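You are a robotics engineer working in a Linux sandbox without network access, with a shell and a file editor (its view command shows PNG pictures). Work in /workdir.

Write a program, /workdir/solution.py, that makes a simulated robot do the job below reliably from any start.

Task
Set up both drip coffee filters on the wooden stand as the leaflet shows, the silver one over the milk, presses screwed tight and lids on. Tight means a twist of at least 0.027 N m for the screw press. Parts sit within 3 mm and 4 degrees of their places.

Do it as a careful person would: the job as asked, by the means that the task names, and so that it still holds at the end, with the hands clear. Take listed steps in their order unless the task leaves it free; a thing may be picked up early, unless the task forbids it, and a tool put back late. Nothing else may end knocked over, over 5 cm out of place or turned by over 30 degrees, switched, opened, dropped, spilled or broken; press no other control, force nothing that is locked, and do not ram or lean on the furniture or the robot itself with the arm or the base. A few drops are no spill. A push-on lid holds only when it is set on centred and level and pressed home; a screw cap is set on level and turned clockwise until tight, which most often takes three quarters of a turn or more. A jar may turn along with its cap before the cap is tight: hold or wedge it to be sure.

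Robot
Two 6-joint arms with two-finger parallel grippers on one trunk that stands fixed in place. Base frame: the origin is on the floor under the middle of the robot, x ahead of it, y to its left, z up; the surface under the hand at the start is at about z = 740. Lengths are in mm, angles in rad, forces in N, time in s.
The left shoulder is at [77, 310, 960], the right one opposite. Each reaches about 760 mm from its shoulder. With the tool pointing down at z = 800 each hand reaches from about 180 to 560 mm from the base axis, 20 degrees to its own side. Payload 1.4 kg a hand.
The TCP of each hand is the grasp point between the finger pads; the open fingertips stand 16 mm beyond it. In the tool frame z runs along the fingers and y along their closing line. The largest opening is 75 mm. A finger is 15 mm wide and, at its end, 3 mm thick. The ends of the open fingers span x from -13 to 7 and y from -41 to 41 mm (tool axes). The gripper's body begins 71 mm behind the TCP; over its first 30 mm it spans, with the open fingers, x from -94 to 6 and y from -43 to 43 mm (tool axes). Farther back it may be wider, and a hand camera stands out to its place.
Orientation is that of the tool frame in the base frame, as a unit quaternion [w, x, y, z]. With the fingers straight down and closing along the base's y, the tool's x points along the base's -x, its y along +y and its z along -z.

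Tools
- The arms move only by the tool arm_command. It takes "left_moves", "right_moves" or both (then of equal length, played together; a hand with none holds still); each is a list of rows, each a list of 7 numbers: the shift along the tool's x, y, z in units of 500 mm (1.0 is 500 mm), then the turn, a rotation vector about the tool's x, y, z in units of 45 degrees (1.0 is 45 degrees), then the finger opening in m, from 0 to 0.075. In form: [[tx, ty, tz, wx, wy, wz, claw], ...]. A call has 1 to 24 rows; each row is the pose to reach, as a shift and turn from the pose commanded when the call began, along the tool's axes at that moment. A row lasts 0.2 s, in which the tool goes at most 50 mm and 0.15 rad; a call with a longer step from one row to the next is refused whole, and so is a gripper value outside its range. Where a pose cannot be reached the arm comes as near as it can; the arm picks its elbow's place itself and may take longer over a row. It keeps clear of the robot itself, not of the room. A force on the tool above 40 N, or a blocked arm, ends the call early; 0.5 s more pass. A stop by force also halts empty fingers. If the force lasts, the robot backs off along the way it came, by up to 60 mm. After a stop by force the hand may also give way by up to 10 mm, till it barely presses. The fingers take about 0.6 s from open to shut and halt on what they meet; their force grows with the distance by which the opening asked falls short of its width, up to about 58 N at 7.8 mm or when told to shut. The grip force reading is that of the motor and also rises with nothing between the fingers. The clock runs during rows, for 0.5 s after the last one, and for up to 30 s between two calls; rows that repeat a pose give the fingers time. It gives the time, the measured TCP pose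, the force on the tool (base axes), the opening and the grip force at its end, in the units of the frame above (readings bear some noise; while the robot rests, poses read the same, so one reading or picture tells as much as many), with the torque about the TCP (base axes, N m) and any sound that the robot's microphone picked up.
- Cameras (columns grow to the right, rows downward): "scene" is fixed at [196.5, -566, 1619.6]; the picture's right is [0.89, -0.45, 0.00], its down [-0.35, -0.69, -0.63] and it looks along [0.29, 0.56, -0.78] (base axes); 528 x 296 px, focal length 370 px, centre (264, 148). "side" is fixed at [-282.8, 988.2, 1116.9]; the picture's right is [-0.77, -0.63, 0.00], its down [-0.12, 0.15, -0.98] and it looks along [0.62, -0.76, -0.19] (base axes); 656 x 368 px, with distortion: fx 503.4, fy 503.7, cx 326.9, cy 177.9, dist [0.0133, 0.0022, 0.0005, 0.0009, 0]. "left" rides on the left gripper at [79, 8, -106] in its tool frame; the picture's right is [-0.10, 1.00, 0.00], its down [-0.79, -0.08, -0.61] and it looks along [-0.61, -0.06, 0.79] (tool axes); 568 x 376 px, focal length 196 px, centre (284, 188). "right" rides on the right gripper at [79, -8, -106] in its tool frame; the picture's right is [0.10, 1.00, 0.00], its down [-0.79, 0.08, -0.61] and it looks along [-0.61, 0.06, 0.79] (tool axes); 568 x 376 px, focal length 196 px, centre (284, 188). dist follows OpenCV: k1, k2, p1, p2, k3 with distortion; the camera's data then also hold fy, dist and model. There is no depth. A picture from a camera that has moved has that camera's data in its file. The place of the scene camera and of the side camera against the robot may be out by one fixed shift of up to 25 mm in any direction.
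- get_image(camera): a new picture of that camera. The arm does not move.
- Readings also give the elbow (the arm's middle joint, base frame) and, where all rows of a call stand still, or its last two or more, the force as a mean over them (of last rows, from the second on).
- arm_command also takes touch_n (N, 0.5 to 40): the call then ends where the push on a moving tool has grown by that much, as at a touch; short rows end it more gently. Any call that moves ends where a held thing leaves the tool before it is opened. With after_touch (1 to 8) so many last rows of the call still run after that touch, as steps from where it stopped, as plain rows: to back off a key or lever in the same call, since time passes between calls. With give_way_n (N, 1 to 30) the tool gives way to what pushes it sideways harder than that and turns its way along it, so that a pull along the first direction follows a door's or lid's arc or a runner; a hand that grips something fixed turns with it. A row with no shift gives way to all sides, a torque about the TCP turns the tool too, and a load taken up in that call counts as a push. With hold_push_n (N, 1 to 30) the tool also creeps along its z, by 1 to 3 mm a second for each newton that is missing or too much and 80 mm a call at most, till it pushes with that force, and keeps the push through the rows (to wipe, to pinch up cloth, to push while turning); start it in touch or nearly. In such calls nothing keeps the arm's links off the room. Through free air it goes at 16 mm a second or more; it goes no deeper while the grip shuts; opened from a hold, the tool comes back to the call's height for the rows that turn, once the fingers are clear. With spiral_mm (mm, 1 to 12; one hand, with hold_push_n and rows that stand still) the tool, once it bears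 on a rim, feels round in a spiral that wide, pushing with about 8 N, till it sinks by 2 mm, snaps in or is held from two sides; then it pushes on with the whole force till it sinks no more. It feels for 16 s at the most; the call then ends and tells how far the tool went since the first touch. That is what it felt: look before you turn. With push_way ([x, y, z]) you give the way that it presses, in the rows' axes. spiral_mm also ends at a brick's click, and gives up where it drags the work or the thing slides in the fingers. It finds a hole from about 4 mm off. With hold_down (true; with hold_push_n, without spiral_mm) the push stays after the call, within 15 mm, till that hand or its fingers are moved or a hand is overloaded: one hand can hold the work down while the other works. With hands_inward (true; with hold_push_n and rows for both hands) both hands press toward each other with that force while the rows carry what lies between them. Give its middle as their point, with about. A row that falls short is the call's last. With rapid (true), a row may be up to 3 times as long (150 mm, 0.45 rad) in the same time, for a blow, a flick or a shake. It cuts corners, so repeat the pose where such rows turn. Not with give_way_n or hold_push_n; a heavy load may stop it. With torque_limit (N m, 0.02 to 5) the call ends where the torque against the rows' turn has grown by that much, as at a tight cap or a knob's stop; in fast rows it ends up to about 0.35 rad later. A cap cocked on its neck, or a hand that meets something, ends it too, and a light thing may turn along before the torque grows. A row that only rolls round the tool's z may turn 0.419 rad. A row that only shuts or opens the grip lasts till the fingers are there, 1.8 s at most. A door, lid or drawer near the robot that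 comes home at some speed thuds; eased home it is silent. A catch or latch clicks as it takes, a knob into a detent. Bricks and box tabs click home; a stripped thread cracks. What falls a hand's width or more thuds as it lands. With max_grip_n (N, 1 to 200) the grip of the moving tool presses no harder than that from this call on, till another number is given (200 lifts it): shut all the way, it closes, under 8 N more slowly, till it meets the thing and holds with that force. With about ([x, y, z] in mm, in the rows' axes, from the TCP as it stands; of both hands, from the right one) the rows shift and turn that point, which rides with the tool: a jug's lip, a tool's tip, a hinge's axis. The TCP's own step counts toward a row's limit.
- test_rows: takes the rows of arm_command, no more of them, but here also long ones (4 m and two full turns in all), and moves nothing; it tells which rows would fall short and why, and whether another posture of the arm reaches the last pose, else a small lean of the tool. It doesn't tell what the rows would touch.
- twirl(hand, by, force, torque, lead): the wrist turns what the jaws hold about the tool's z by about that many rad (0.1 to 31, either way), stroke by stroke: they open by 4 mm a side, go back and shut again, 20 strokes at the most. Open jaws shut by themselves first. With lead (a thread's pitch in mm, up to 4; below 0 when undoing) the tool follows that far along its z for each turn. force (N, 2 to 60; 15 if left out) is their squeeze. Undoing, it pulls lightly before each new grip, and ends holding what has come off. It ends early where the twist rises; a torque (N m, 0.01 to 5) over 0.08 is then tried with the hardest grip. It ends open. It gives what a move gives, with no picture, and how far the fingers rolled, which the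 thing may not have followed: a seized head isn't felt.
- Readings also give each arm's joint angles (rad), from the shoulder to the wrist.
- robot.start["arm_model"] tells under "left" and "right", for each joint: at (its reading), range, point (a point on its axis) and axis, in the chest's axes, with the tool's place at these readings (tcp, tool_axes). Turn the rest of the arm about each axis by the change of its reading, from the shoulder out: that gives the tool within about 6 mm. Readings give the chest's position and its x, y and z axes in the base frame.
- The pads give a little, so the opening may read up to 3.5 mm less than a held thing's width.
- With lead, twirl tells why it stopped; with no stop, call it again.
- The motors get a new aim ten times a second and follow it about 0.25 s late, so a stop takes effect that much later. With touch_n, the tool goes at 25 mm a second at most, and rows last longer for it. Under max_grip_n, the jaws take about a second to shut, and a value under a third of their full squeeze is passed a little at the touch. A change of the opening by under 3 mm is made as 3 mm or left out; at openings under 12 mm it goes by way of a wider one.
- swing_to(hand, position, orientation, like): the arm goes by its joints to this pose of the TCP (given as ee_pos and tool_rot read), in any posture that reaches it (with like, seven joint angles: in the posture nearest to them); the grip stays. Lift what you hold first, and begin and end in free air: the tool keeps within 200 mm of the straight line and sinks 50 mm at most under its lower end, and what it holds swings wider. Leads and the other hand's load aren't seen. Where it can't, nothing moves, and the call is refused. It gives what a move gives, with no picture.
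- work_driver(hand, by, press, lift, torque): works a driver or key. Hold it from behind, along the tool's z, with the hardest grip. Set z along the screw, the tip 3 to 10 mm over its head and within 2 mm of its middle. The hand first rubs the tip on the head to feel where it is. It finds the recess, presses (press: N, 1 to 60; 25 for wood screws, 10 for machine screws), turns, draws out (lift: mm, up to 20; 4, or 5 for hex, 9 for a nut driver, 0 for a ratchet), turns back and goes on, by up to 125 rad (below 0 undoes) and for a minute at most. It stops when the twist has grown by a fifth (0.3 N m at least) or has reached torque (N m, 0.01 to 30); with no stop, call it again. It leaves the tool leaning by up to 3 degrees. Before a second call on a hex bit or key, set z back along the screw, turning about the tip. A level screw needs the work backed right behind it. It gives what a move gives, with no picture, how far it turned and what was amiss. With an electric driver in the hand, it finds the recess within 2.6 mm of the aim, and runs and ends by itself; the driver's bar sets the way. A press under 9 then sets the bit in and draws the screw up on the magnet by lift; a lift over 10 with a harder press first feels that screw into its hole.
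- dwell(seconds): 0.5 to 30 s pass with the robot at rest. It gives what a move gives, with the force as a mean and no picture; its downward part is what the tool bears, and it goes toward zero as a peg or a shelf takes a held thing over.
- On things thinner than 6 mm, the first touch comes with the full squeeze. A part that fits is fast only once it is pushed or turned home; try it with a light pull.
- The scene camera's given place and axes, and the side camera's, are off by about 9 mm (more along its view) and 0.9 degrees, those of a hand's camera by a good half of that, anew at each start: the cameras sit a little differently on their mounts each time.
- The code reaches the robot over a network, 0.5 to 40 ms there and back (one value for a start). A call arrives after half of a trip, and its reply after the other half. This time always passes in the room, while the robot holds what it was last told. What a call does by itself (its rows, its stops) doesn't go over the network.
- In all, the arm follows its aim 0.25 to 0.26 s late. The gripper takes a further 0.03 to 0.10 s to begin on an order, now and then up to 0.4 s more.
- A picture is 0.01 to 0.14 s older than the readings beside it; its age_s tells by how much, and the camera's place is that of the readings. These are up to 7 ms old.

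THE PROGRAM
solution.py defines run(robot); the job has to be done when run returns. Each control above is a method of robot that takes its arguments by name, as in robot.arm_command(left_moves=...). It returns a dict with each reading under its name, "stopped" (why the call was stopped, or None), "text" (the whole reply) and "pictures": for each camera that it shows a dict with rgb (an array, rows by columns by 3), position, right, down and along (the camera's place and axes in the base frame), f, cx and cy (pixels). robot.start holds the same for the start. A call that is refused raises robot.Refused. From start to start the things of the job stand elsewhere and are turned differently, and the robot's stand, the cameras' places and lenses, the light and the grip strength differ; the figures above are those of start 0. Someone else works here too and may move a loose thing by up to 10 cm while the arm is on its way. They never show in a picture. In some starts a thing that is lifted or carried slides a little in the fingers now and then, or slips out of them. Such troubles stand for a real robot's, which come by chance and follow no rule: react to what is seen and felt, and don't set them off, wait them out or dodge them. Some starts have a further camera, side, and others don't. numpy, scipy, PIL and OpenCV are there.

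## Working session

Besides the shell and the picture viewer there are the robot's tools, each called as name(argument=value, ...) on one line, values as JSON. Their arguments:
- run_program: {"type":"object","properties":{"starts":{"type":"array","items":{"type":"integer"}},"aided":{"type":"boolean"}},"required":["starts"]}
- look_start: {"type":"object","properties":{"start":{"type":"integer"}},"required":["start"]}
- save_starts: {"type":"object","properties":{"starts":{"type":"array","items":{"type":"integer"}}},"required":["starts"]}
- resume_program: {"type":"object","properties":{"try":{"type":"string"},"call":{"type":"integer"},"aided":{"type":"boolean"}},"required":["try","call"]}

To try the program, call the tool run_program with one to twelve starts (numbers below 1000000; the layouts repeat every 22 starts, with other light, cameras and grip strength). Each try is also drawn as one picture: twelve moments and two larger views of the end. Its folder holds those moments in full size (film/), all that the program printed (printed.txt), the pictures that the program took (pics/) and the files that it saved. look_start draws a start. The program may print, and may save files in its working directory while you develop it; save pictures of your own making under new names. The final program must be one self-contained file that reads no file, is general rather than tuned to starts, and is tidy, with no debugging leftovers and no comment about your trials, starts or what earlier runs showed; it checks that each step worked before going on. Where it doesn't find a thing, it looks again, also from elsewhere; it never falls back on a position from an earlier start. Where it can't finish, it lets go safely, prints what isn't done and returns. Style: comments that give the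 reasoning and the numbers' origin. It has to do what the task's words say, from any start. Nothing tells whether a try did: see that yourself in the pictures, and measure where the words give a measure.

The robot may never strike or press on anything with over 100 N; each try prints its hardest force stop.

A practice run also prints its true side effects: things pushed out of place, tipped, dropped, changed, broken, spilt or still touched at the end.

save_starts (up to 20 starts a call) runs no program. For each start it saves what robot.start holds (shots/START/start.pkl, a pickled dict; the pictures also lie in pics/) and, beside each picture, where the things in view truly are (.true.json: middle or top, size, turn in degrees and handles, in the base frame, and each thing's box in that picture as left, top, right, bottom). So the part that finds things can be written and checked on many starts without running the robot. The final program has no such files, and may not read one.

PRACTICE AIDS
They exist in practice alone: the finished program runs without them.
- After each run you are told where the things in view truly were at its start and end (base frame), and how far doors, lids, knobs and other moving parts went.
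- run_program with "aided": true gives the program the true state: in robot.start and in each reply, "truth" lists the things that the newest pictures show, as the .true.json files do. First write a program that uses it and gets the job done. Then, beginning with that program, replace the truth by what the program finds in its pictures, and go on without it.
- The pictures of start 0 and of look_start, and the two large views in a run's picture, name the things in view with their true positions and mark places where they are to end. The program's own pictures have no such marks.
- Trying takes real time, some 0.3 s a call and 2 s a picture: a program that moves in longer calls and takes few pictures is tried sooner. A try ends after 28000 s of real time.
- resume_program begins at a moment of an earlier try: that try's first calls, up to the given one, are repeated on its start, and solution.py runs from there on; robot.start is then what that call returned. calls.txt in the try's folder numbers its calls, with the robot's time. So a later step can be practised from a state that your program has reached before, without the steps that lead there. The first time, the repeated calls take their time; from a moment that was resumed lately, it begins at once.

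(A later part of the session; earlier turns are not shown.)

```bash
cd /workdir; cat src/g_job.py
```

```text
# ---------------------------------------------------------------------------------------------------------------------
# The job
# ---------------------------------------------------------------------------------------------------------------------

# The leaflet's order.
LEVELS = (GLASS, SAUCER, CHAMBER, PRESS, LID)
# The left hand's poses for looking round (x, y, z, yaw, tilt); the right one mirrors them. The first five cover its
# half of the table. The rest see the middle with the wrist turned every way, which tells its three errors apart.
SURVEY = np.array([(400, 330, 960, 0, 25), (380, 530, 950, 0, 22), (440, 420, 920, -25, 25), (500, 320, 920, 0, 35),
                   (430, 330, 910, 5, 10), (440, 170, 920, 30, 25), (470, 200, 920, -5, 35), (390, 140, 910, -50, 15),
                   (470, 70, 920, -10, 42), (400, 170, 940, -75, 25)])
# If something is missing, the round is made again from nearer the robot, and then from higher up and farther out.
SURVEY_SHIFTS = [(0, 0, 0, 0, 0), (-110, 20, 0, 0, -10), (-30, 40, 30, -10, -5)]
# Over ten times the weight of a glass, and just over the third of the full squeeze under which the jaws overshoot.
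SQUEEZE = 22.0
# How far a held part is likely to lie from where it was gripped, along and round its own axes (ahead, across, up).
# The pads fix it across, but let it slide along them and swing about them.
HOLD_SPREAD = np.array([1.5, 1, 3, 0.01, 0.08, 0])
# Where to aim a part, ahead of and beside its seat, for the first go and for each further one. Distance is seen worse
# than direction, and a hand that touches down slides forward, so the first aims are a little short.
AIMS = np.array([(-0.6, 0), (-2, 0), (1.2, 0), (-0.6, 1.2), (-0.6, -1.2), (3, 0), (-3.5, 0)])
# Tight is 0.027 N m; the reading is noisy, so more is asked. Under a push of 10 N the stack's own friction holds about
# 0.065 N m, so it stays put till then.
TWIST = 0.045
PUSH = 10.0
# A press takes six turns and sinks 4.8 mm. A twist counts only after about half of either, as a cocked thread jams too.
LEAST_TURNS, LEAST_SINK, MOST_TURNS = 3, 2.0, 12
# How far lid and chamber may be seen off their recess's axis, slide after slide. Of the 3 mm allowed, 1.3 are kept for
# the pictures' error at first; as a slide ends about 1 mm off its aim, less is kept if it takes many.
OFF_CENTRE = (1.7, 1.7, 1.8, 1.9, 2.1, 2.3, 2.6, 3.0)
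# The job has 14 steps; setbacks and putting parts down in between add to them.
MOST_STEPS = 40
MOST_SETBACKS = 10


class Job:
    def __init__(self, robot):
        self.robot = robot
        # A picture with nothing in it can leave a fit without a solution, which counts as one more setback.
        self.mishaps = Trouble, robot.Refused, ArithmeticError, LookupError, ValueError, cv2.error
        self.arms = [Arm(robot, name) for name in ("left", "right")]
        self.stand, self.clutter = None, []
        self.parts = [Part(f"{colour} filter's {shape.name}", shape)
                      for shape in LEVELS for colour in ("silver", "red")]
        for index, part in enumerate(self.parts):
            # The leaflet has the silver filter on the left. Press and lid both rest in the chamber.
            part.side = 1 - 2 * (index % 2)
            if part.shape is not GLASS:
                part.below = self.parts[index - (4 if part.shape is LID else 2)]

    # --- What is where

    def things(self, but=None):
        return [thing for thing in (self.stand, *self.parts) if thing and thing is not but]

    def obstacles(self, part=None, at=None):
        """All that the hand must keep off, which the part in work and the stack that stands at this place are not."""
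        return BODY + self.clutter + [thing for thing in self.things(part) if at is None or thing is self.stand
                                      or norm((thing.position - at)[:2]) > 30]

    def stack(self, side):
        return [part for part in self.parts if part.seated and part.side == side]

    def seat(self, part):
        """Where the part's foot belongs: in the part below, up to 0.5 mm toward the recess so play won't add up."""
        recess = self.stand.recess(part.side)
        if part.below is None:
            return recess
        under = part.below.position
        aside = (recess - under) * [1, 1, 0]
        return under + aside * min(0.5, 0.5 / (norm(aside) + 1e-6)) + UP * part.shape.rise

    def to_do(self):
        """The parts that aren't done, in the leaflet's order. Of each pair the far one goes first, while it is free.

        A press is screwed as soon as it is in; the stacks are centred once both lids are on."""
        undone = [part for part in self.parts if not part.seated or (part.kind is PRESS and not part.tight)]
        far = 1 if self.stand is None or self.stand.turn[0, 0] > 0 else -1
        undone.sort(key=lambda part: (LEVELS.index(part.kind), part.side != far))
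        return undone + [part for part in self.parts if part.kind is LID and part.seated and not part.centred]

    # --- Getting about. Speeds are in mm a row: about 30 in the open, 10 near things, 5 into a seat.

    def park(self, but=None):
        for arm in self.arms:
            if arm is not but and not arm.parked:
                arm.trim = np.zeros(6)
                arm.move(*route(arm, arm.rest, self.obstacles(arm.held)), speed=32)

    def travel(self, arm, goal, opening=None):
        """Only one arm is over the table at a time. A part is carried more slowly, as milk may slop."""
        self.park(but=arm)
        arm.trim = np.zeros(6)
        stops = route(arm, goal, self.obstacles(arm.held))
        arm.opening = arm.opening if opening is None else opening
        arm.move(*stops, speed=22 if arm.held else 32)

    # --- Looking round

    def look_round(self, shift):
        """Pictures of the table by both hands, from 50 mm above all that stands on it."""
        lowest, views = max(part.position[2] + part.shape.height for part in self.parts) + 50, []
        self.park()
        for arm in self.arms:
            own, arm.opening = [], OPEN
            with contextlib.suppress(self.robot.Refused):
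                arm.start_afresh()
            for x, y, z, yaw, tilt in SURVEY + shift:
                pose = np.array([x, y * arm.side, max(z, lowest)]), facing(yaw * arm.side, tilt)
                if arm.reaches(pose):
                    arm.move(pose)
                    own.append(arm.look())
            arm.move(arm.rest)
            if not arm.mount_shift.any():
                own.insert(0, View(arm, self.robot.start["pictures"][arm.name], OPEN))
                fit_camera_mount(own)
            views += own
        return views

    def find_stand(self, views, hands):
        """Make sure of the stand, or else search for it. What stands on it is then looked for at its new place."""
        if self.stand:
            self.stand.loosen([4, 4, 0, 0, 0, 0.02])
            fit(views, [self.stand], (4, 3, 2), self.parts, also=views)
            note("stand", round(self.stand.agreement, 2))
            if self.stand.agreement > 0.55:
                return True
        stand = calibrate(views, hands)
        if stand is None:
            return False
        # Side 1 is the left one, or once work has begun, the one that was.
        if stand.turn[:, 0] @ (self.stand.turn[:, 0] if self.stand else [0, 1, 0]) < 0:
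            stand.put(stand.position, rot(UP * np.pi) @ stand.turn, [20, 20, 0, 0, 0, 0.1])
        self.stand, self.clutter = stand, find_trug(views)
        for part in self.parts:
            if part.seated:
                part.put(self.seat(part), np.eye(3))
        return True

    def survey(self):
        """Find the stand, see what stands on it, and find all other parts. The first time, calibrate the arms too."""
        first, shifts = self.stand is None, list(SURVEY_SHIFTS)
        hands, views = self.arms if first else [], self.look_round(shifts.pop(0))
        while not self.find_stand(views, hands):
            if not shifts:
                raise Missing("the stand wasn't found")
            views += self.look_round(shifts.pop(0))
        for part in self.parts:
            part.shape, part.askew = part.kind, False
        self.inspect_stacks()
        missing = [part for part in self.parts if not part.seated]
        placed = [part for part in self.parts if part.seated or part.askew]
        # The recesses look like parts, so the stand is blanked out at first, and searched only if something is missing.
        missing = find_parts(views, missing, self.stand, [self.stand, *placed], self.clutter, fallen=not first)
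        while missing and shifts:
            views += self.look_round(shifts.pop(0))
            known = [part for part in self.parts if part not in missing]
            missing = find_parts(views, missing, self.stand, known, self.clutter, fallen=True)
        # What is still missing may be hidden by a part that is taken before it, so the work goes on till it is due.
        for part in self.parts:
            part.found = part not in missing
        # Last, refine all together. What stands flat on a board is held to that, which pins down the arms' heights.
        placed = [part for part in self.parts if part.seated or part.askew]
        loose = [part for part in self.parts if part.found and part not in placed]
        for part in loose:
            if part.lean < 5 and abs(part.position[2] - BOARD) < 4:
                part.put([*part.position[:2], BOARD], np.eye(3), [5, 5, 0.5, 0.002, 0.002, 0])
        fit(views, [self.stand, *loose], (3, 2), placed, also=hands + views)
        note("surveyed", self)

    def close_look(self, arm, view):
        """Ready a view for finding the arm's errors near this pose, beginning from the last ones."""
        view.error = Unknown(2 * VIEW_SPREAD)
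        view.error.value += arm.trim
        view.update()
        return view

    def sight(self, arm, part, views, prior):
        """Look at a part that the hand is coming up to, and trim the arm's readings to match."""
        view, others = self.close_look(arm, arm.look()), self.things(part)
        views.append(view)
        register(view, [part], others, [view])
        last = part.position, part.turn
        part.put(*prior, [2, 2, 1.5, 0.03, 0.03, 0])
        part.start_at(*last)
        fit(views, [part], (3, 2, 2), others, also=views)
        arm.trim = view.error.value + view.q - arm.q
        # Only the newest picture can tell that it is still there. Close up, the fingers shade it, so less is asked.
        fit([view], [part], (2,), others, still=True)
        note("sight", arm, part)
        if part.agreement < (0.45 if len(views) == 1 else 0.35):
            raise Lost(f"the {part.name} isn't where it was")

    def measure_hold(self, arm, view):
        """See how the part sits in the hand."""
        def in_view(foot, axis):
            return view.position + view.tool @ foot, view.tool @ upright(axis)

        part, (foot, axis) = arm.held, arm.hold
        if not arm.grips(part.shape):
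            raise Trouble(f"the {part.name} has left the hand")
        others, finds = [part.below] if part.below and part.below.seated else [], []
        # The part may have slid or swung between the pads, so the search widens till it fits well. A wider one also
        # finds look-alikes that fit up to about 0.12 better, so it has to beat the first by a margin.
        for search, margin in (("as it was", 0), ("slid", 0.1), ("swung", 0.15)):
            part.put(*in_view(*arm.grasp), HOLD_SPREAD * (3 if margin else 1), part.shape.grip_height)
            part.start_at(*in_view(foot, axis))
            if search == "slid":
                register(view, [part], others, [part], span=18)
            if search == "swung":
                # Up to 35 degrees about the pads, and down as far as they can still hold it.
                moves = grid(np.arange(-0.6, 0.61, 0.05), np.arange(-6, 30, 2), np.arange(-8, 9, 2))
                holds = [(PAD + turn @ (foot - PAD - axis * slide) + [ahead, 0, 0], turn @ axis)
                         for swing, slide, ahead in moves for turn in [rot([0, swing, 0])]]
                feet, axes = np.swapaxes(holds, 0, 1) @ view.tool.T
                part.start_at(*in_view(*holds[likeness([view], part.shape, view.position + feet, axes, 1.2).argmax()]))
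            fit([view], [part], (3, 2, 2) if margin else (4, 3, 2, 2), others)
            finds.append((part.agreement, margin, part.position, part.turn))
            if part.agreement > 0.72:
                break
        part.agreement, moved, position, turn = max(finds, key=lambda find: find[0] - find[1])
        part.put(position, turn)
        note("hold", arm, part)
        if part.agreement < 0.4:
            raise Trouble(f"the {part.name} isn't to be seen in the hand")
        arm.hold = (part.position - view.position) @ view.tool, part.axis @ view.tool
        arm.grasp = arm.hold if moved else arm.grasp
        view.in_hand = [copy.copy(part)]

    def sight_stack(self, arm, view, side, newcomers=()):
        """Fit what stands on this side of the stand, and trim the arm's readings to match."""
        # A press is down in its chamber, where it shows too little.
        stack = [part for part in self.stack(side) if part.shape is not PRESS]
        self.close_look(arm, view)
        self.stand.loosen(np.zeros(6))
        for part in stack:
            part.loosen([1, 1, 0, 0, 0, 0])
        seen = [self.stand, *stack, *newcomers]
        others = [thing for thing in self.things(arm.held) if thing not in seen]
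        register(view, seen, others, [view])
        if len(stack) > 1 and not newcomers:
            # Each part has 1.5 mm of play in the one below, and the top one's adds up.
            stack[-1].loosen([2.5, 2.5, 0, 0, 0, 0])
            register(view, stack[-1:], others + seen[:-1], stack[-1:], span=7)
        fit([view], seen, (3, 2, 2), others, also=[view])
        arm.trim = view.error.value + view.q - arm.q
        top = (stack or [self.stand])[-1]
        if max(thing.agreement for thing in (top, *newcomers)) < 0.4:
            raise Lost(f"the {top.name} isn't where it was")

    def sight_seat(self, arm):
        """Look at the held part and the stack under it. Gives the way from the part's foot to its seat."""
        part, view = arm.held, arm.look()
        self.measure_hold(arm, view)
        self.sight_stack(arm, view, part.side)
        part.put(view.position + view.tool @ arm.hold[0], leaning(view.tool @ arm.hold[1]))
        note("seat", arm, part, self.seat(part) - part.position, [self.stand, *self.stack(part.side)])
        return self.seat(part) - part.position

    def sight_press(self, arm, press):
        """Look how deep the press sits in its chamber. Tells whether it shows, which in the hand's shade it may not."""
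        height = press.position[2]
        press.put([*press.below.position[:2], height], np.eye(3))
        view = arm.look()
        self.sight_stack(arm, view, press.side)
< truncated lines 268-433 >
...art, shape, seat = arm.held, arm.held.shape, self.seat(arm.held)
        cost, yaw = best_heading(arm, shape, arm.hold, seat, UP, self.obstacles(part, seat), shape.entry + 15)
        if not np.isfinite(cost):
            raise Trouble(f"held as it is, the {part.name} can't be brought to its seat")
        # A press has far to go, so it is checked 8 mm under the rim.
        rest = shape.entry - 8 if shape is PRESS else 0
        self.travel(arm, over(shape.entry + 26))
        self.sight_seat(arm)
        for aim in AIMS @ rot(UP * np.radians(yaw))[:, :2].T:
            arm.move(over(shape.entry + 4, aim), speed=6)
            way = self.sight_seat(arm) + aim
            # The wrist's finest step is about 1 mm; over 5 mm it would tip the part too much.
            for _ in range(6):
                if 1.0 < norm(way[:2]) < 5:
                    arm.nudge(part.position, way)
                    way = self.sight_seat(arm) + aim
            # Lower it only within its play, and 2.5 mm too far, which the soft arm turns into a push of 1 to 3 N.
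            if norm(way[:2]) < 1.6:
                position, tool = goal = raised(arm.pose, way[2] + rest - 2.5)
                arm.move(goal, speed=4, free=False)
                felt = (arm.pose[0] - position + (arm.pose[1] - tool) @ arm.hold[0])[2] - 2.5
                way = self.sight_seat(arm)
                note("felt", round(felt, 1))
                # Both the joints and the picture have to say that it is nearer to its seat than to the rim.
                if max(felt, -way[2] - rest) < min(shape.entry, 8) / 2 + 0.3:
                    if rest:
                        arm.move(over(-1), speed=5, free=False)
                    return
            arm.move(raised(arm.pose, shape.entry + 10 + way[2]), speed=6)
        raise Trouble(f"the {part.name} didn't go into its seat")

    def let_go(self, arm):
        arm.lift = 0.0
        arm.grip(arm.held.shape.opening)
        arm.held = None
        arm.move(backed(arm.pose, 15), backed(arm.pose, 70), speed=12)

    def set_down(self, arm, foot, axis):
        """Put the held part down at a free spot, going 3 mm too far so that it surely rests."""
        part = arm.held
        cost, yaw = best_heading(arm, part.shape, arm.hold, foot, axis, self.obstacles(part), 20)
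        if not np.isfinite(cost):
            raise Trouble(f"held as it is, the {part.name} can't be set down there")
        self.travel(arm, stance(arm.hold, foot + 25 * UP, axis, yaw))
        self.measure_hold(arm, arm.look())
        arm.move(stance(arm.hold, foot - 3 * UP, axis, yaw), speed=6, free=False)
        part.put(foot, leaning(axis))
        self.let_go(arm)

    def set_in(self, part):
        """Bring a part to its seat, or if no hand can do that in one go, to a spot from which one can."""
        if not part.found:
            raise Missing(f"the {part.name} wasn't found")
        part.places_tried.append(part.middle)
        if part.shape in FAR_OUT and not part.lies:
            # A strain of 30 is a nearly straight elbow, with the camera 6 mm over the board.
            if min(self.ways(part, part.position, part.axis, TILTS, 20).values())[0] > 30:
                part.shape = FAR_OUT[part.shape]
        arm, tilt, yaw, spot = self.plan_detour(part) if part.shape in DETOURS else self.plan(part)
        part.ways_tried.append((arm, tilt))
        part.may_be_seated = part.askew
        self.pick(arm, part, tilt, yaw)
        part.may_be_seated, part.tight, part.centred = spot is None, False, False
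        if spot:
            self.set_down(arm, *spot)
            if part.shape in DETOURS:
                self.survey()
            return
        self.place(arm)
        self.let_go(arm)
        with contextlib.suppress(Lost):
            part.seated = self.sits_right(arm, part)
        if not part.seated and not (self.inspect(part) and part.seated):
            raise Trouble(f"the {part.name} doesn't sit right")

    # --- Centring. Turning and setting in drive each part to the edge of its play, up to 6 mm in all at the lid.

    def measure_stack(self, lid):
        """The level ways from a lid and from its chamber to the axis of their recess.

        A picture tells these well only across its line of sight, and with much of the stand in it. So both hands look
        from 25 mm over the lids, turned inward by 25 degrees so that their lines of sight cross about squarely."""
        recess, views = self.stand.recess(lid.side), []
        for arm in sorted(self.arms, key=lambda arm: arm.parked):
            poses = [(lid.position + rot(UP * np.radians(yaw)) @ [-back, 0, 66], facing(yaw, 25))
                     for yaw in arm.bearing(recess) - arm.side * np.array([25, 12, 0]) for back in range(60, 201, 20)]
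            self.travel(arm, next((pose for pose in poses if arm.reaches(pose, margin=0.15)), poses[-1]), OPEN)
            views.append(arm.look())
            self.sight_stack(arm, views[-1], lid.side)
        # The fit begins with the lid's offset shared out down the stack. It frees the heights too, since a rim that is
        # drawn 1 mm too low would else seem farther away.
        stack = [part for part in self.stack(lid.side) if part.shape is not PRESS]
        heights, aside = [part.position[2] for part in stack], lid.position - recess
        for part, height, share in zip(stack, heights, (0.3, 0.6, 1, 1)):
            part.put([*(recess + aside * share)[:2], height], np.eye(3), [3, 3, 3, 0, 0, 0])
        fit(views, [self.stand, *stack], (3, 2, 2), [part for part in self.parts if part not in stack], also=views)
        for part, height in zip(stack, heights):
            part.put([*part.position[:2], height], np.eye(3))
        return np.array([(recess - part.position) * [1, 1, 0] for part in (lid, lid.below)])

    def slide(self, lid, way):
        """Close the jaws on the lid's knob a little off its middle, which slides it along their closing line."""
        obstacles, options = self.obstacles(lid, lid.position), []
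        for arm, aside, tilt in itertools.product(self.arms, range(-80, 81, 10), range(15, 51, 5)):
            pose = stance(planned_hold(LID, tilt), lid.position + way, UP, arm.bearing(lid.position) + aside)
            # Of the easy poses, take one whose closing line runs along the way.
            cost = strain(arm, [pose, backed(pose, 60)], hand_balls(LID.opening), obstacles)
            options.append((cost + abs(tilt - 25) / 15 + abs(aside) / 60 - 20 * (pose[1][:, 1] @ unit(way)) ** 2,
                            arm, pose))
        cost, arm, pose = min(options, key=lambda option: option[0])
        if not np.isfinite(cost):
            raise Trouble(f"no hand can get at the {lid.name}")
        across = pose[1][:, 1]
        self.travel(arm, backed(pose, 60), LID.opening)
        self.sight_stack(arm, arm.look(), lid.side)
        arm.move(backed(pose, 15), pose, speed=10)
        for _ in range(6):
            # From so close by too little of the stand is in view, so the way counts from the lid.
            self.sight_stack(arm, arm.look(), lid.side)
            pad = arm.pose[0] + arm.pose[1] @ PAD
            miss = (lid.position + way - pad) @ across
            note("jaws", arm.name, way[:2], round(way @ across, 1), round(miss, 1), across[:2].round(2).tolist(), round(cost, 1))
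            if abs(miss) < 0.7:
                break
            arm.nudge(pad, across * miss)
        arm.grip(0, max_grip_n=SQUEEZE)
        arm.grip(LID.opening)
        arm.move(backed(arm.pose, 15), backed(arm.pose, 60), speed=12)

    def centre(self, lid):
        """Slide the stack back over its recess, till lid and chamber are seen to be there."""
        for limit in OFF_CENTRE:
            ways = self.measure_stack(lid)
            note("centre", lid, ways)
            lid.centred = norm(ways).max() < limit
            if lid.centred:
                return
            # The chamber follows only once the lid has used up its 1.5 mm of play, so let them end to either side.
            self.slide(lid, ways[0] + unit(ways[1]) * np.clip(norm(ways[1]) - 0.75, 0, 0.75))
        raise Trouble(f"the {lid.name} doesn't come over its recess")

    # --- Screwing. The hand can't point straight down this far out, so it swings round the knob on a cone, at about
    # 7 degrees a row, which keeps under a row's 0.15 rad.

    def stroke(self, arm, press, angle, push):
        """Bear down on the gripped knob and turn it clockwise. Tells whether the twist rose as at a tight thread."""
        start, firm = arm.pose, False
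        arm.follow([start] * 3, lift=-push, free=False)
        try:
            arm.follow([about(start, press.position, -angle * share) for share in eased(int(angle / 7) + 3)],
                       free=False, torque_limit=TWIST)
        except Stopped as stop:
            if "torque" not in str(stop):
                raise
            firm = True
        note("stroke", arm, press, firm)
        # After a stop the hand gives way upward by some mm and takes the chamber along, so set that down again.
        ease = about(start, press.position, swung(start, arm.pose)) if firm else arm.pose
        arm.follow([ease] * 2, lift=0.0, free=False)
        return firm

    def screw(self, press):
        """Turn the press stroke by stroke till the twist stops two strokes in a row."""
        def grasp(aside=0.0):
            return stance(planned_hold(PRESS, tilt), press.position, UP, yaw + aside)

        # A wide stroke saves grips, up to 150 degrees; a hand tipped by over 40 degrees would cock the press.
        obstacles = self.obstacles(press, press.position)
        options = [(*widest_stroke(arm, tilt, press.position, obstacles), tilt, arm)
                   for arm in self.arms for tilt in range(10, 51, 5)]
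        angle, yaw, tilt, arm = max(options, key=lambda option: min(option[0], 150) / (1 + (option[2] / 42) ** 4))
        angle, yaw = min(angle, 150), yaw - angle / 2
        note("screw", angle, yaw, tilt, arm.name)
        if angle < 25:
            raise Trouble(f"there is no room to turn the {press.name}")
        self.travel(arm, backed(grasp(), 40), PRESS.opening)
        seen = self.sight_press(arm, press)
        arm.move(backed(grasp(), 15), speed=10)
        if not (self.sight_press(arm, press) or seen):
            raise Lost(f"the {press.name} isn't to be seen in its chamber")
        arm.move(grasp(), speed=6)
        stops, misses, turns_made, depths = 0, 0, 0.0, []
        for _ in range(int(MOST_TURNS * 360 / angle)):
            # A short swing back would end at an unsure height, so after a stop the stroke goes on from where it is.
            left = swung(grasp(), arm.pose) + angle / 2
            if not stops or left < max(30, 0.4 * angle):
                shares = eased(int((angle - left) / 7) + 3)
                arm.follow([grasp(left - angle / 2 + (angle - left) * share) for share in shares])
                left = angle
            self.sight_press(arm, press)
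            depths.append(self.seat(press)[2] - press.position[2])
            note("knob miss", (arm.pose[0] - grasp(left - angle / 2)[0]) @ rot(UP * np.radians(yaw + left - angle / 2)))
            arm.grip(0, max_grip_n=SQUEEZE)
            if arm.grips(PRESS):
                # Two turns past the usual six, it is the stack that turns, so bear down harder.
                stops = stops + 1 if self.stroke(arm, press, left, PUSH if turns_made < 8 else 1.4 * PUSH) else 0
                turns_made += 0 if stops else left / 360
            else:
                stops, misses = 0, misses + 1
            arm.grip(PRESS.opening)
            if misses > 2:
                raise Trouble(f"the {press.name} isn't between the pads")
            press.tight = stops >= 2 and (max(depths[-3:]) > LEAST_SINK or turns_made > LEAST_TURNS)
            if press.tight:
                break
        arm.move(backed(arm.pose, 15), backed(arm.pose, 40), speed=10)
        arm.move(backed(grasp(), 40), speed=25)
        if not press.tight:
            raise Trouble(f"the {press.name} doesn't get tight")

    # --- The whole

    def free_hand(self, arm):
        """Set down what the hand still holds, or open it, and draw it clear."""
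        part = arm.held
        if part and arm.grips(part.shape):
            arm.move(raised(arm.pose, part.shape.entry + 10), speed=8, lift=part.shape.weight)
            holds = [(arm, arm.hold)]
            spot = self.free_spot(part, holds, [UP]) or self.free_spot(part, holds, LYING[::3])
            if spot is None:
                raise Trouble(f"there is no room to set the {part.name} down")
            self.set_down(arm, *spot)
            part.may_be_seated = False
            return
        arm.held, arm.lift = None, 0.0
        if arm.opening == 0:
            arm.grip(min(arm.read("grip_width") + 10, OPEN))
        if clearances([arm.pose], hand_balls(arm.opening), self.obstacles())[0] < 25:
            arm.move(backed(arm.pose, 15), backed(arm.pose, 50), speed=12)

    def work(self):
        """Take the next step till none is left. After a setback, free the hands and look at everything anew."""
        sure, setbacks = False, 0
        for _ in range(MOST_STEPS):
            try:
                if not sure:
                    for arm in self.arms:
                        self.free_hand(arm)
                    self.survey()
                    sure = True
                if not self.to_do():
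                    self.inspect_stacks()
                    if self.to_do():
                        raise Trouble("a stack isn't as it was left")
                    return
                part = self.to_do()[0]
                step = self.set_in if not part.seated else self.screw if part.kind is PRESS else self.centre
                step(part)
            except self.mishaps as trouble:
                print(f"Setback: {trouble}.")
                note("SETBACK", trouble)
                # What is missing has been searched for from three rounds of places, so three such searches will do.
                sure, setbacks = False, setbacks + (4 if isinstance(trouble, Missing) else 1)
                if setbacks > MOST_SETBACKS:
                    return

    def retire(self):
        """Leave both hands empty and at rest, with three goes for each."""
        for arm, other in (self.arms, self.arms[::-1]):
            for _ in range(3):
                try:
                    self.free_hand(arm)
                    self.park(but=other)
                    break
                except self.mishaps as trouble:
                    print(f"While clearing the hands: {trouble}.")


def run(robot):
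    job = Job(robot)
    job.work()
    job.retire()
    for part in job.to_do():
        lack = "in its place" if not part.seated else "tight" if part.kind is PRESS else "centred"
        print(f"Not done: the {part.name} isn't {lack}.")
    if not job.to_do():
        print("Both filters are set up.")
```

```bash
cd /workdir; sed -n 258,440p src/g_job.py
```

```text
        part.put(view.position + view.tool @ arm.hold[0], leaning(view.tool @ arm.hold[1]))
        note("seat", arm, part, self.seat(part) - part.position, [self.stand, *self.stack(part.side)])
        return self.seat(part) - part.position

    def sight_press(self, arm, press):
        """Look how deep the press sits in its chamber. Tells whether it shows, which in the hand's shade it may not."""
        height = press.position[2]
        press.put([*press.below.position[:2], height], np.eye(3))
        view = arm.look()
        self.sight_stack(arm, view, press.side)
        press.put([*press.below.position[:2], height], np.eye(3), [0.3, 0.3, 1.5, 0, 0, 0])
        fit([view], [press], (3, 2, 2), [press.below])
        note("press", arm, press)
        # The chamber's shiny inside alone agrees with a press by up to about 0.5.
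        shows = press.agreement >= 0.52
        if not shows:
            press.put([*press.below.position[:2], height], np.eye(3))
        return shows

    def sits_right(self, arm, part):
        """Look at a part on its seat. Tells whether it is home; raises Lost if it isn't there at all."""
        view, shape = arm.look(), part.shape
        part.put(self.seat(part), np.eye(3), [2, 2, 3, 0.08, 0.08, 0])
        self.sight_stack(arm, view, part.side, [part])
        note("seated", arm, part, self.seat(part) - part.position, [self.stand, *self.stack(part.side), part])
        least = shape.plain
        for span in (10, 30):
            if part.agreement < least:
                # It may lie on the rim. Among so many poses a bare stack scores up to 0.67, so a find has to beat that.
                poses = poses_round(shape, self.seat(part) + UP * shape.entry / 2, LEANS, span)
                settle_on([view], part, *poses, [])
                least = 0.7
                note("askew", arm, part, self.seat(part) - part.position, [part])
        if part.agreement < least:
            raise Lost(f"the {part.name} isn't on its seat")
        # On a rim a part is 6 mm too high, or with one edge on it, leans by over 5 degrees. A press stands loose and
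        # askew till it is screwed, and then sinks.
        way, (rise, lean) = self.seat(part) - part.position, (7, 9) if shape is PRESS else (3.6, 3.5)
        if abs(way[2]) > rise or norm(way[:2]) > 5 or part.lean > lean:
            return False
        part.put([*part.position[:2], self.seat(part)[2]], np.eye(3))
        return True

    def inspect(self, part):
        """Look at a part's seat from up to three sides. Tells whether the part is there, be it home or askew."""
        seat, obstacles, looks = self.seat(part), self.obstacles(), []
        for arm, tilt, aside in itertools.product(self.arms, (15, 30, 45), (-30, 0, 30)):
            pose = backed(stance(planned_hold(part.shape, tilt), seat, UP, arm.bearing(seat) + aside), 75)
            cost = strain(arm, [pose], hand_balls(OPEN), obstacles) + abs(tilt - 25) / 10 + abs(aside) / 100
            looks.append((cost + arm.parked, arm, pose))
        found, part.seated = None, False
        for cost, arm, pose in sorted(looks, key=lambda look: look[0])[:3]:
            if np.isfinite(cost) and not part.seated:
                self.travel(arm, pose, OPEN)
                try:
                    part.seated = self.sits_right(arm, part)
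                    found = part.position, part.turn
                except Lost:
                    part.put(seat, np.eye(3))
        if found:
            part.put(*found)
        part.askew = bool(found) and not part.seated
        return bool(found)

    def inspect_stacks(self):
        """Go down each stack to the first part that is there, home or askew. It vouches for those under it."""
        for side in (1, -1):
            for part in reversed(self.parts):
                if part.side == side and part.may_be_seated and not part.tight and self.inspect(part):
                    break

    # --- Planning

    def ways(self, part, foot, axis, tilts, hover):
        """For each arm and each tilt of the hold, the strain and the yaw of having the part there."""
        obstacles, ways = self.obstacles(part, foot), {}
        for arm, tilt in itertools.product(self.arms, tilts):
            cost, yaw = best_heading(arm, part.shape, planned_hold(part.shape, tilt), foot, axis, obstacles, hover)
            # Where there is a choice, another go is made with another hold.
            ways[arm, tilt] = cost + sum(arm is used and abs(tilt - was) < 10 for used, was in part.ways_tried), yaw
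        return ways

    def free_spot(self, part, holds, axes, most=100, drop=0):
        """The easiest foot and axis, drop mm over the table, at which each arm can have the part in its hold, or None.

        The strip between the robot and the boards is bare and in easy reach. The strain has to stay under most."""
        places, obstacles = grid(np.arange(300, 391, 30), np.arange(-240, 241, 40), [TABLE]), self.obstacles(part)
        for obstacle in obstacles:
            # Room for the part and a finger, and for what is dropped, room to roll.
            places = places[obstacle.distance(places + 10 * UP) > 55 + 2 * drop]
        best = None
        for place, axis in itertools.product(places + UP * drop, axes):
            foot, cost = part.shape.foot(place, axis), norm(place - part.position) / 200
            for arm, hold in holds:
                cost += best_heading(arm, part.shape, hold, foot, axis, obstacles, 20)[0] if cost < most else 0
            if cost < most:
                best, most = (foot, axis), cost
        note("spot", round(most, 1), best)
        return best

    def plan(self, part):
        """The arm, the tilt and the yaw to take the part with, and where to put it down if not on its seat."""
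        takes = self.ways(part, part.position, part.axis, ALL_TILTS if part.lies else TILTS, 20)
        gives = self.ways(part, self.seat(part), UP, TILTS, part.shape.entry + 15)
        # Setting in is the finer work, so it counts half as much again. A second grip is worth one tight spot.
        both = {way: takes[way][0] + 1.5 * gives[way][0] for way in gives}
        take, give, direct = (min(costs, key=costs.get) for costs in (takes, gives, both))
        note("plan", part.name, [(round(c, 1), w[0].name, w[1]) for c, w in ((both[direct], direct), (takes[take][0], take), (gives[give][0], give))])
        if both[direct] > takes[take][0] + 1.5 * gives[give][0] + 8:
            # Stand it where it can be taken anew. If no hold does for that, first lay it so that one does.
            takers = [way for way in sorted(takes, key=takes.get) if takes[way][0] < takes[take][0] + 12]
            options = [(way, give, [UP]) for way in takers if abs(way[1]) <= TILTS[-1]]
            options += [(way, (way[0], RIGHTING), LYING[::3]) for way in takers if part.lies]
            for most, (way, then, axes) in itertools.product((20, 50), options):
                holds = [(arm, planned_hold(part.shape, tilt)) for arm, tilt in (way, then)]
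                spot = self.free_spot(part, holds, axes, most)
                if spot:
                    return *way, takes[way][1], spot
        if not np.isfinite(both[direct]):
            raise Trouble(f"no hand can bring the {part.name} to its seat")
        return *direct, takes[direct][1], None

    def plan_detour(self, part):
        """The same for a part that is to be toppled the right way up, or fetched from far out."""
        tilts, axes, drop = DETOURS[part.shape]
        takes = self.ways(part, part.position, part.axis, tilts, 20)
        for most, (arm, tilt) in itertools.product((20, 60), sorted(takes, key=takes.get)):
            cost, yaw = takes[arm, tilt]
            spot = cost < most and self.free_spot(part, [(arm, planned_hold(part.shape, tilt))], axes, most, drop)
            if spot:
                note("detour", part.name, round(cost, 1), arm.name, tilt)
                return arm, tilt, yaw, spot
        raise Missing(f"no hand can take the {part.name} where it is")

    # --- Moving parts

    def pick(self, arm, part, tilt, yaw):
        """Look at the part from 75 and from 22 mm, grip it once the pads are seen to be right, and lift it."""
        def grasp(shift=0):
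            return stance(hold, part.position + shift, part.axis, yaw)

        shape, views, prior = part.shape, [], (part.position, part.turn)
        hold, aside = planned_hold(shape, tilt), np.zeros(3)
        self.travel(arm, backed(grasp(), 75), shape.opening)
        self.sight(arm, part, views, prior)
        arm.move(backed(grasp(), 22), speed=15)
        self.sight(arm, part, views, prior)
        for _ in range(5):
            arm.move(grasp(aside), speed=8)
            self.sight(arm, part, views, prior)
            miss = arm.pose[0] - grasp()[0]
            note("grasp miss", miss)
            if abs(miss @ part.axis) < shape.leeway[1] and norm(np.cross(miss, part.axis)) < shape.leeway[0]:
                break
            # Friction swallows a small correction, so back off and come again, aiming off by most of the miss.
            aside = np.clip(aside - 0.6 * miss, -4, 4)
            arm.move(backed(grasp(), 8), speed=8)
        else:
            raise Trouble(f"the fingers didn't come to the {part.name}")
        position, tool = arm.pose
        arm.grip(0, max_grip_n=SQUEEZE)
        note("width", arm.read("grip_width"), arm.read("gripper_force"))
        if not arm.grips(shape):
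            raise Trouble(f"the {part.name} isn't between the pads")
        # The jaws have drawn it to their middle.
        arm.held = part
        arm.hold = arm.grasp = ((part.position - position) @ tool) * [1, 0, 1], part.axis @ tool
        arm.move(raised(arm.pose, 20), speed=8, lift=shape.weight)
        self.measure_hold(arm, arm.look())

    def place(self, arm):
        """Line the held part up 4 mm over the rim, lower it, and check that it has gone in; else try another aim."""
        def over(height, aim=0):
            return stance(arm.hold, self.seat(part) + aim + UP * height, UP, yaw)

        part, shape, seat = arm.held, arm.held.shape, self.seat(arm.held)
        cost, yaw = best_heading(arm, shape, arm.hold, seat, UP, self.obstacles(part, seat), shape.entry + 15)
        if not np.isfinite(cost):
            raise Trouble(f"held as it is, the {part.name} can't be brought to its seat")
        # A press has far to go, so it is checked 8 mm under the rim.
        rest = shape.entry - 8 if shape is PRESS else 0
        self.travel(arm, over(shape.entry + 26))
        self.sight_seat(arm)
```

```bash
cd /workdir; cat src/e_finding.py
```

```text
# ---------------------------------------------------------------------------------------------------------------------
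# Finding things on the table
# ---------------------------------------------------------------------------------------------------------------------

# With the hand tipped as far as its camera lets it, the pads get this far from the shoulder's axis.
REACH = 750.0
# A part stands upright, or leans by up to 21 degrees where it overhangs a board's edge. The fit makes up the rest.
LEANS = np.vstack([UP, tipped(8, 6), tipped(16, 12)])
LYING = tipped(90, 36)
# How else each kind may come to rest after a fall. A press rests on the rims of its disc and knob, which differ by
# 15 mm in radius and lie 33 mm apart, so it points 23 degrees down.
FALLS = {GLASS: [(GLASS, LYING)], CHAMBER: [(CHAMBER, LYING)], PRESS: [(TOPPLED, tipped(113, 36))],
         SAUCER: [(UPTURNED, LEANS)], LID: []}
# How far a part is likely to lie from where a search has put it: along its axes (mm) and round them (rad).
FIND_SPREAD = [5, 5, 3, 0.1, 0.1, 0]


def brown_patch(view):
    """The ground points round the largest patch of the stand's brown within the arms' common range, or None."""
    # Ratios don't mind the brightness. The table and the boards are less red than the stand, the red parts more.
    red, green, blue = cv2.blur(view.image, (3, 3)).transpose(2, 0, 1) + 1
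    brown = (red > 1.24 * green) & (red < 2.2 * green) & (green < 1.65 * blue) & (red > 50) & (view.free > 0)
    brown = cv2.morphologyEx(brown.astype(np.uint8), cv2.MORPH_OPEN, np.ones((5, 5), np.uint8))
    patches = [view.ground(contour[:, 0] + 0.5, (TABLE + STAND_TOP) / 2)[:, :2].astype(np.float32)
               for contour in cv2.findContours(brown, cv2.RETR_EXTERNAL, cv2.CHAIN_APPROX_NONE)[0]]
    patches = [patch for patch in patches if norm(patch - [500, 0]).max() < 380]
    return max(patches, key=cv2.contourArea, default=None)


def rectangle(points):
    """The centre, the heading of the long side (rad), and the two sides of the least rectangle round these points."""
    centre, sides, angle = cv2.minAreaRect(points.astype(np.float32))
    return centre, np.radians(angle + 90 * (sides[1] > sides[0])), max(sides), min(sides)


def sight_stand(view):
    """The stand as this one view alone has it, or None."""
    patch = brown_patch(view)
    if patch is None:
        return None
    # Its sides add to the patch, and a camera that is 6 degrees off stretches or shrinks it.
    centre, heading, length, width = rectangle(patch)
    if not (190 < length < 310 and 100 < width < 190):
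        return None
    stand = Stand(centre, heading)
    stand.loosen([20, 20, 20, 0.06, 0.06, 0.1])
    fit([view], [stand], (10, 8, 5, 3, 2))
    return stand if stand.agreement > 0.6 else None


def calibrate(views, hands):
    """Find the stand, and with it, as a target of known size, the errors of these hands. Gives the stand or None."""
    sightings = [(view, stand) for view in views for stand in [sight_stand(view)] if stand]
    if len(sightings) < 2 or any(sum(view.hand is hand for view, _ in sightings) < 2 for hand in hands):
        return None
    heading = sightings[0][1].turn[:, 0]
    stand = Stand(np.median([seen.position[:2] for _, seen in sightings], 0), np.arctan2(heading[1], heading[0]))
    stand.loosen([50, 50, 0, 0, 0, 0.3])
    # Each view keeps the edges that it found for itself, but now they all have to belong to one and the same stand.
    matches = []
    for view, seen in sightings:
        local, *found = match(view, seen, [], 2)
        matches.append((view, stand, local if seen.turn[:, 0] @ heading > 0 else local * [-1, -1, 1], *found))
    adjust(matches, [stand, *hands, *dict(sightings)], (30, 30, 10, 3, 1, 1))
    for view in views:
        view.update()
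    fit(views, [stand], (6, 4, 2), also=[*hands, *views])
    return stand


def find_trug(views):
    """The blue trug as two boxes to keep off, its rim and the washing heaped up to 35 mm over that, or none."""
    cells = grid(np.arange(250, 850, 4), np.arange(-850, 850, 4), [TRUG_RIM])
    shown, blue = np.zeros((2, len(cells)))
    for view in views:
        colours, seen = view.colours(cells)
        shown += seen
        blue += seen & (colours[:, 2] > 1.25 * colours[:, 0]) & (colours[:, 1] > colours[:, 0])
    # Only what is truly at that height looks blue from everywhere. 200 cells are about a third of the rim.
    points = cells[(shown >= 3) & (blue == shown)]
    if len(points) < 200:
        return []
    centre, heading, _, _ = rectangle(points[norm(points - np.median(points, 0)) < 260, :2])
    # The near walls look blue at rim height too, so that is only a first guess, to be fitted to the rim's edges.
    near = [view for view in views if norm(view.eye[:2] - centre) < 550]
    trugs = [Trug(centre + shift, heading, TRUG_HALF, TRUG_RIM) for shift in grid([-25, 0, 25], [-25, 0, 25])]
    for trug in trugs:
        trug.loosen([30, 30, 0, 0, 0, 0.2])
        fit(near, [trug], (14, 10, 6, 4, 2))
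    trug = max(trugs, key=lambda trug: trug.agreement)
    return [Box(trug.position[:2], np.arctan2(trug.turn[1, 0], trug.turn[0, 0]), TRUG_HALF + margin, top)
            for margin, top in ((8, TRUG_RIM), (-20, TRUG_RIM + 35))]


def poses_round(shape, place, axes, span=None):
    """The feet and axes of a part with one of these axes and its middle near this place, or up to span mm from it."""
    # A lean shifts the middle of a tall part the more.
    steps = np.arange(-span, span + 1, 2.5) if span else np.linspace(-1, 1, 9) * (6 + shape.height / 8)
    near = place + grid(steps, steps, [0])
    near, axes = np.tile(near, (len(axes), 1)), np.repeat(axes, len(near), 0)
    return shape.foot(near, axes), axes


def settle_on(views, part, positions, axes, others):
    """Move the part to the likeliest of these poses and refine that. Gives the score of that find, 0 to 1."""
    best = likeness(views, part.shape, positions, axes, 1.2, others).argmax()
    part.put(positions[best], leaning(axes[best]), FIND_SPREAD)
    fit(views, [part], (4, 2), others)
    return part.agreement * likeness(views, part.shape, part.position[None], part.axis[None], 0.7, others)[0]


def is_borne(views, part):
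    """A part can lean only where there is wood beside it. Elsewhere such a find is a drawing on the sloping leaflet."""
    def blueness(points):
        colours, shown = map(np.array, zip(*[view.colours(points) for view in views]))
        return [np.median(seen[where, 2] / (seen[where, 0] + 1))
                for seen, where in zip(colours.swapaxes(0, 1), shown.T) if where.any()]

    beside = blueness(part.position * [1, 1, 0] + ring(part.shape.radius + 12, BOARD, 16))
    table = blueness(grid([300, 330, 360], np.arange(-300, 301, 50), [TABLE]))
    # Against red, wood has under 0.8 of the bare table's blue, paper over 0.9.
    return part.lean < 8 or min(beside, default=0) < 0.86 * np.median(table)


def silverness(views, part):
    """Above 0 for what belongs to the silver filter. The presses are alike, so the one farther left is taken for it."""
    if part.shape is PRESS:
        return part.position[1]
    ratios = []
    side = part.shape.height / 3
    spots = np.array([[6, 0, 22], [25, 0, 14]] if part.shape is GLASS else [[10, -12, side], [10, 12, side]])
    for view in views:
        (first, second), shown = view.colours(part.position + spots @ toward(view.eye, part.position, part.axis)[0].T)
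        if shown.all() and part.shape is GLASS:
            # Milk is a lit surface 22 mm up over a shaded wall (1.5 times as bright); an empty glass is nearly even.
            ratios.append(first.sum() / second.sum() / 1.33)
        elif shown.all():
            # Red paint gives 3 times as much red as green, steel about as much.
            ratios.append(1.8 * (first[1] + second[1]) / (first[0] + second[0]))
    return np.median(ratios) - 1 if ratios else 0.0


def openness(views, part):
    """Above 0 if a lying part's mouth is at the end where its axis has it, below 0 if it is at the other."""
    total = 0.0
    for view, end in itertools.product(views, (1, -1)):
        out = end * part.axis
        centre, axes = part.middle + out * part.shape.height / 2, leaning(out)
        if part.shape is GLASS:
            # A glass's floor shows as one more rim, about 10 mm in from its foot.
            rims = np.vstack([arc(radius, -depth, 0, 2 * np.pi, 24)
                              for radius, depth in grid([24.6, 27], [7, 9, 11, 13])])
            pixels, normals = view.normals(centre + rims[:, :3] @ axes.T, rims[:, 3:] @ axes.T)
            total -= end * alike(sample(view.directions(0.7, ()), pixels), normals).sum()
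        elif unit(view.eye - centre) @ out > 0.25:
            # A chamber's foot is evenly lit to 5 %, the hollow of its mouth varies by 15 to 70 %.
            colours, shown = view.colours(centre + np.vstack([ring(8, 0, 12), ring(16, 0, 12)]) @ axes.T)
            total += end * shown.all() * np.log(np.log(colours.sum(1) + 20).std() / 0.11 + 0.1)
    return total


def candidates(views, shape, axes, stand, known, clutter):
    """The score, the pose and the silverness of the likeliest finds of this shape on the views' side of the table."""
    def is_free(points):
        return np.all([thing.distance(points) > 0 for thing in known + clutter], 0)

    def in_reach(points):
        return norm((points - hand.chain.points[0])[..., :2]) < REACH

    def refined(place, axes):
        part = Part("", shape)
        return settle_on(views, part, *poses_round(shape, place, axes), known), part

    # Try a place every 4 mm, which is some 2 pixels, and more coarsely for the long sides of what lies.
    lying = axes is not LEANS
    hand, step = views[0].hand, 4 + shape.height / 27 * lying
    places = grid(np.arange(220, 810, step), hand.side * np.arange(-40, 560, step), [BOARD - 2])
    places[stand.distance(places) < 0, 2] = STAND_TOP
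    places = places[in_reach(places) & is_free(places + 10 * UP)]
    on_board, on_table = 2 * UP, -6 * UP
    scores = np.max([likeness(views, shape, shape.foot(places + lift, axis), np.tile(axis, (len(places), 1)),
                              step / 3, known)
                     for axis, lift in (itertools.product(axes[::2], (on_board, on_table)) if lying else [(UP, 0)])], 0)
    # Then refine the best few, 30 mm apart. What lies has more look-alikes, in the straight edges of the boards.
    for _ in range(16 if lying else 5):
        place = places[scores.argmax()]
        scores[norm(places - place) < 30] = -1
        # On the bare table a part has nothing to lean on.
        score, part = max(refined(place + on_board, axes), refined(place + on_table, axes if lying else [UP]),
                          key=lambda find: find[0])
        if in_reach(part.middle) and is_free(part.position + 10 * part.axis):
            if lying:
                yield score, part, 0.0
            else:
                yield score * (1 if is_borne(views, part) else 0.5), part, silverness(views, part)


def find_parts(views, missing, stand, known, clutter, fallen):
    """Search for these parts, if so told also fallen over. Gives those that weren't found.

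    The plainest kinds go first, and what is found is blanked out for the rest."""
    known, lost = list(known), []
    sides = [[view for view in views if view.hand.side == side] for side in (1, -1)]
    for kind in (SAUCER, LID, CHAMBER, PRESS, GLASS):
        wanted = [part for part in missing if part.kind is kind]
        if not wanted:
            continue
        pool = [entry for side in filter(None, sides) for shape, axes in [(kind, LEANS)] + FALLS[kind] * fallen
                for entry in candidates(side, shape, axes, stand, known, clutter)]
        # A place where the hand has come away empty counts less each time, so a look-alike can't hold the job up.
        tried, finds = [place for part in wanted for place in part.places_tried], []
        pool.sort(key=lambda entry: -entry[0] * 0.8 ** sum(norm(entry[1].middle - place) < 25 for place in tried))
        # An upright saucer passes for an upturned one, but not the other way round.
        pool.sort(key=lambda entry: entry[1].shape is UPTURNED)
        for score, seen, silver in pool:
            # No two parts of a kind can have their middles within 40 mm.
            if score > kind.sure and all(norm(seen.middle - other.middle) > 40 for _, other in finds):
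                finds.append((silver, seen))
        note("pool", kind.name, [round(float(e[0]), 2) for e in pool][:4], [round(float(f[0]), 2) for f in finds[:2]])
        # A find on the table is surer than one askew on a stack, so that one stands only if the table has too few.
        wanted = [part for part in wanted if len(finds) >= len(wanted) or not part.askew]
        if len(finds) < len(wanted):
            lost += wanted
            continue
        for part, (_, seen) in zip(wanted, sorted(finds[:len(wanted)], key=lambda find: -find[0])):
            if seen.lies and kind is not PRESS:
                # The outline of a lying tube is nearly the same either way round.
                turned = Part("", kind)
                settle_on(views, turned, *poses_round(kind, seen.middle - UP * kind.radius, [-seen.axis]), known)
                seen = max(seen, turned, key=lambda way: openness(views, way))
            part.shape, part.askew = seen.shape, False
            part.put(seen.position, seen.turn, FIND_SPREAD)
            known.append(part)
    return lost
```

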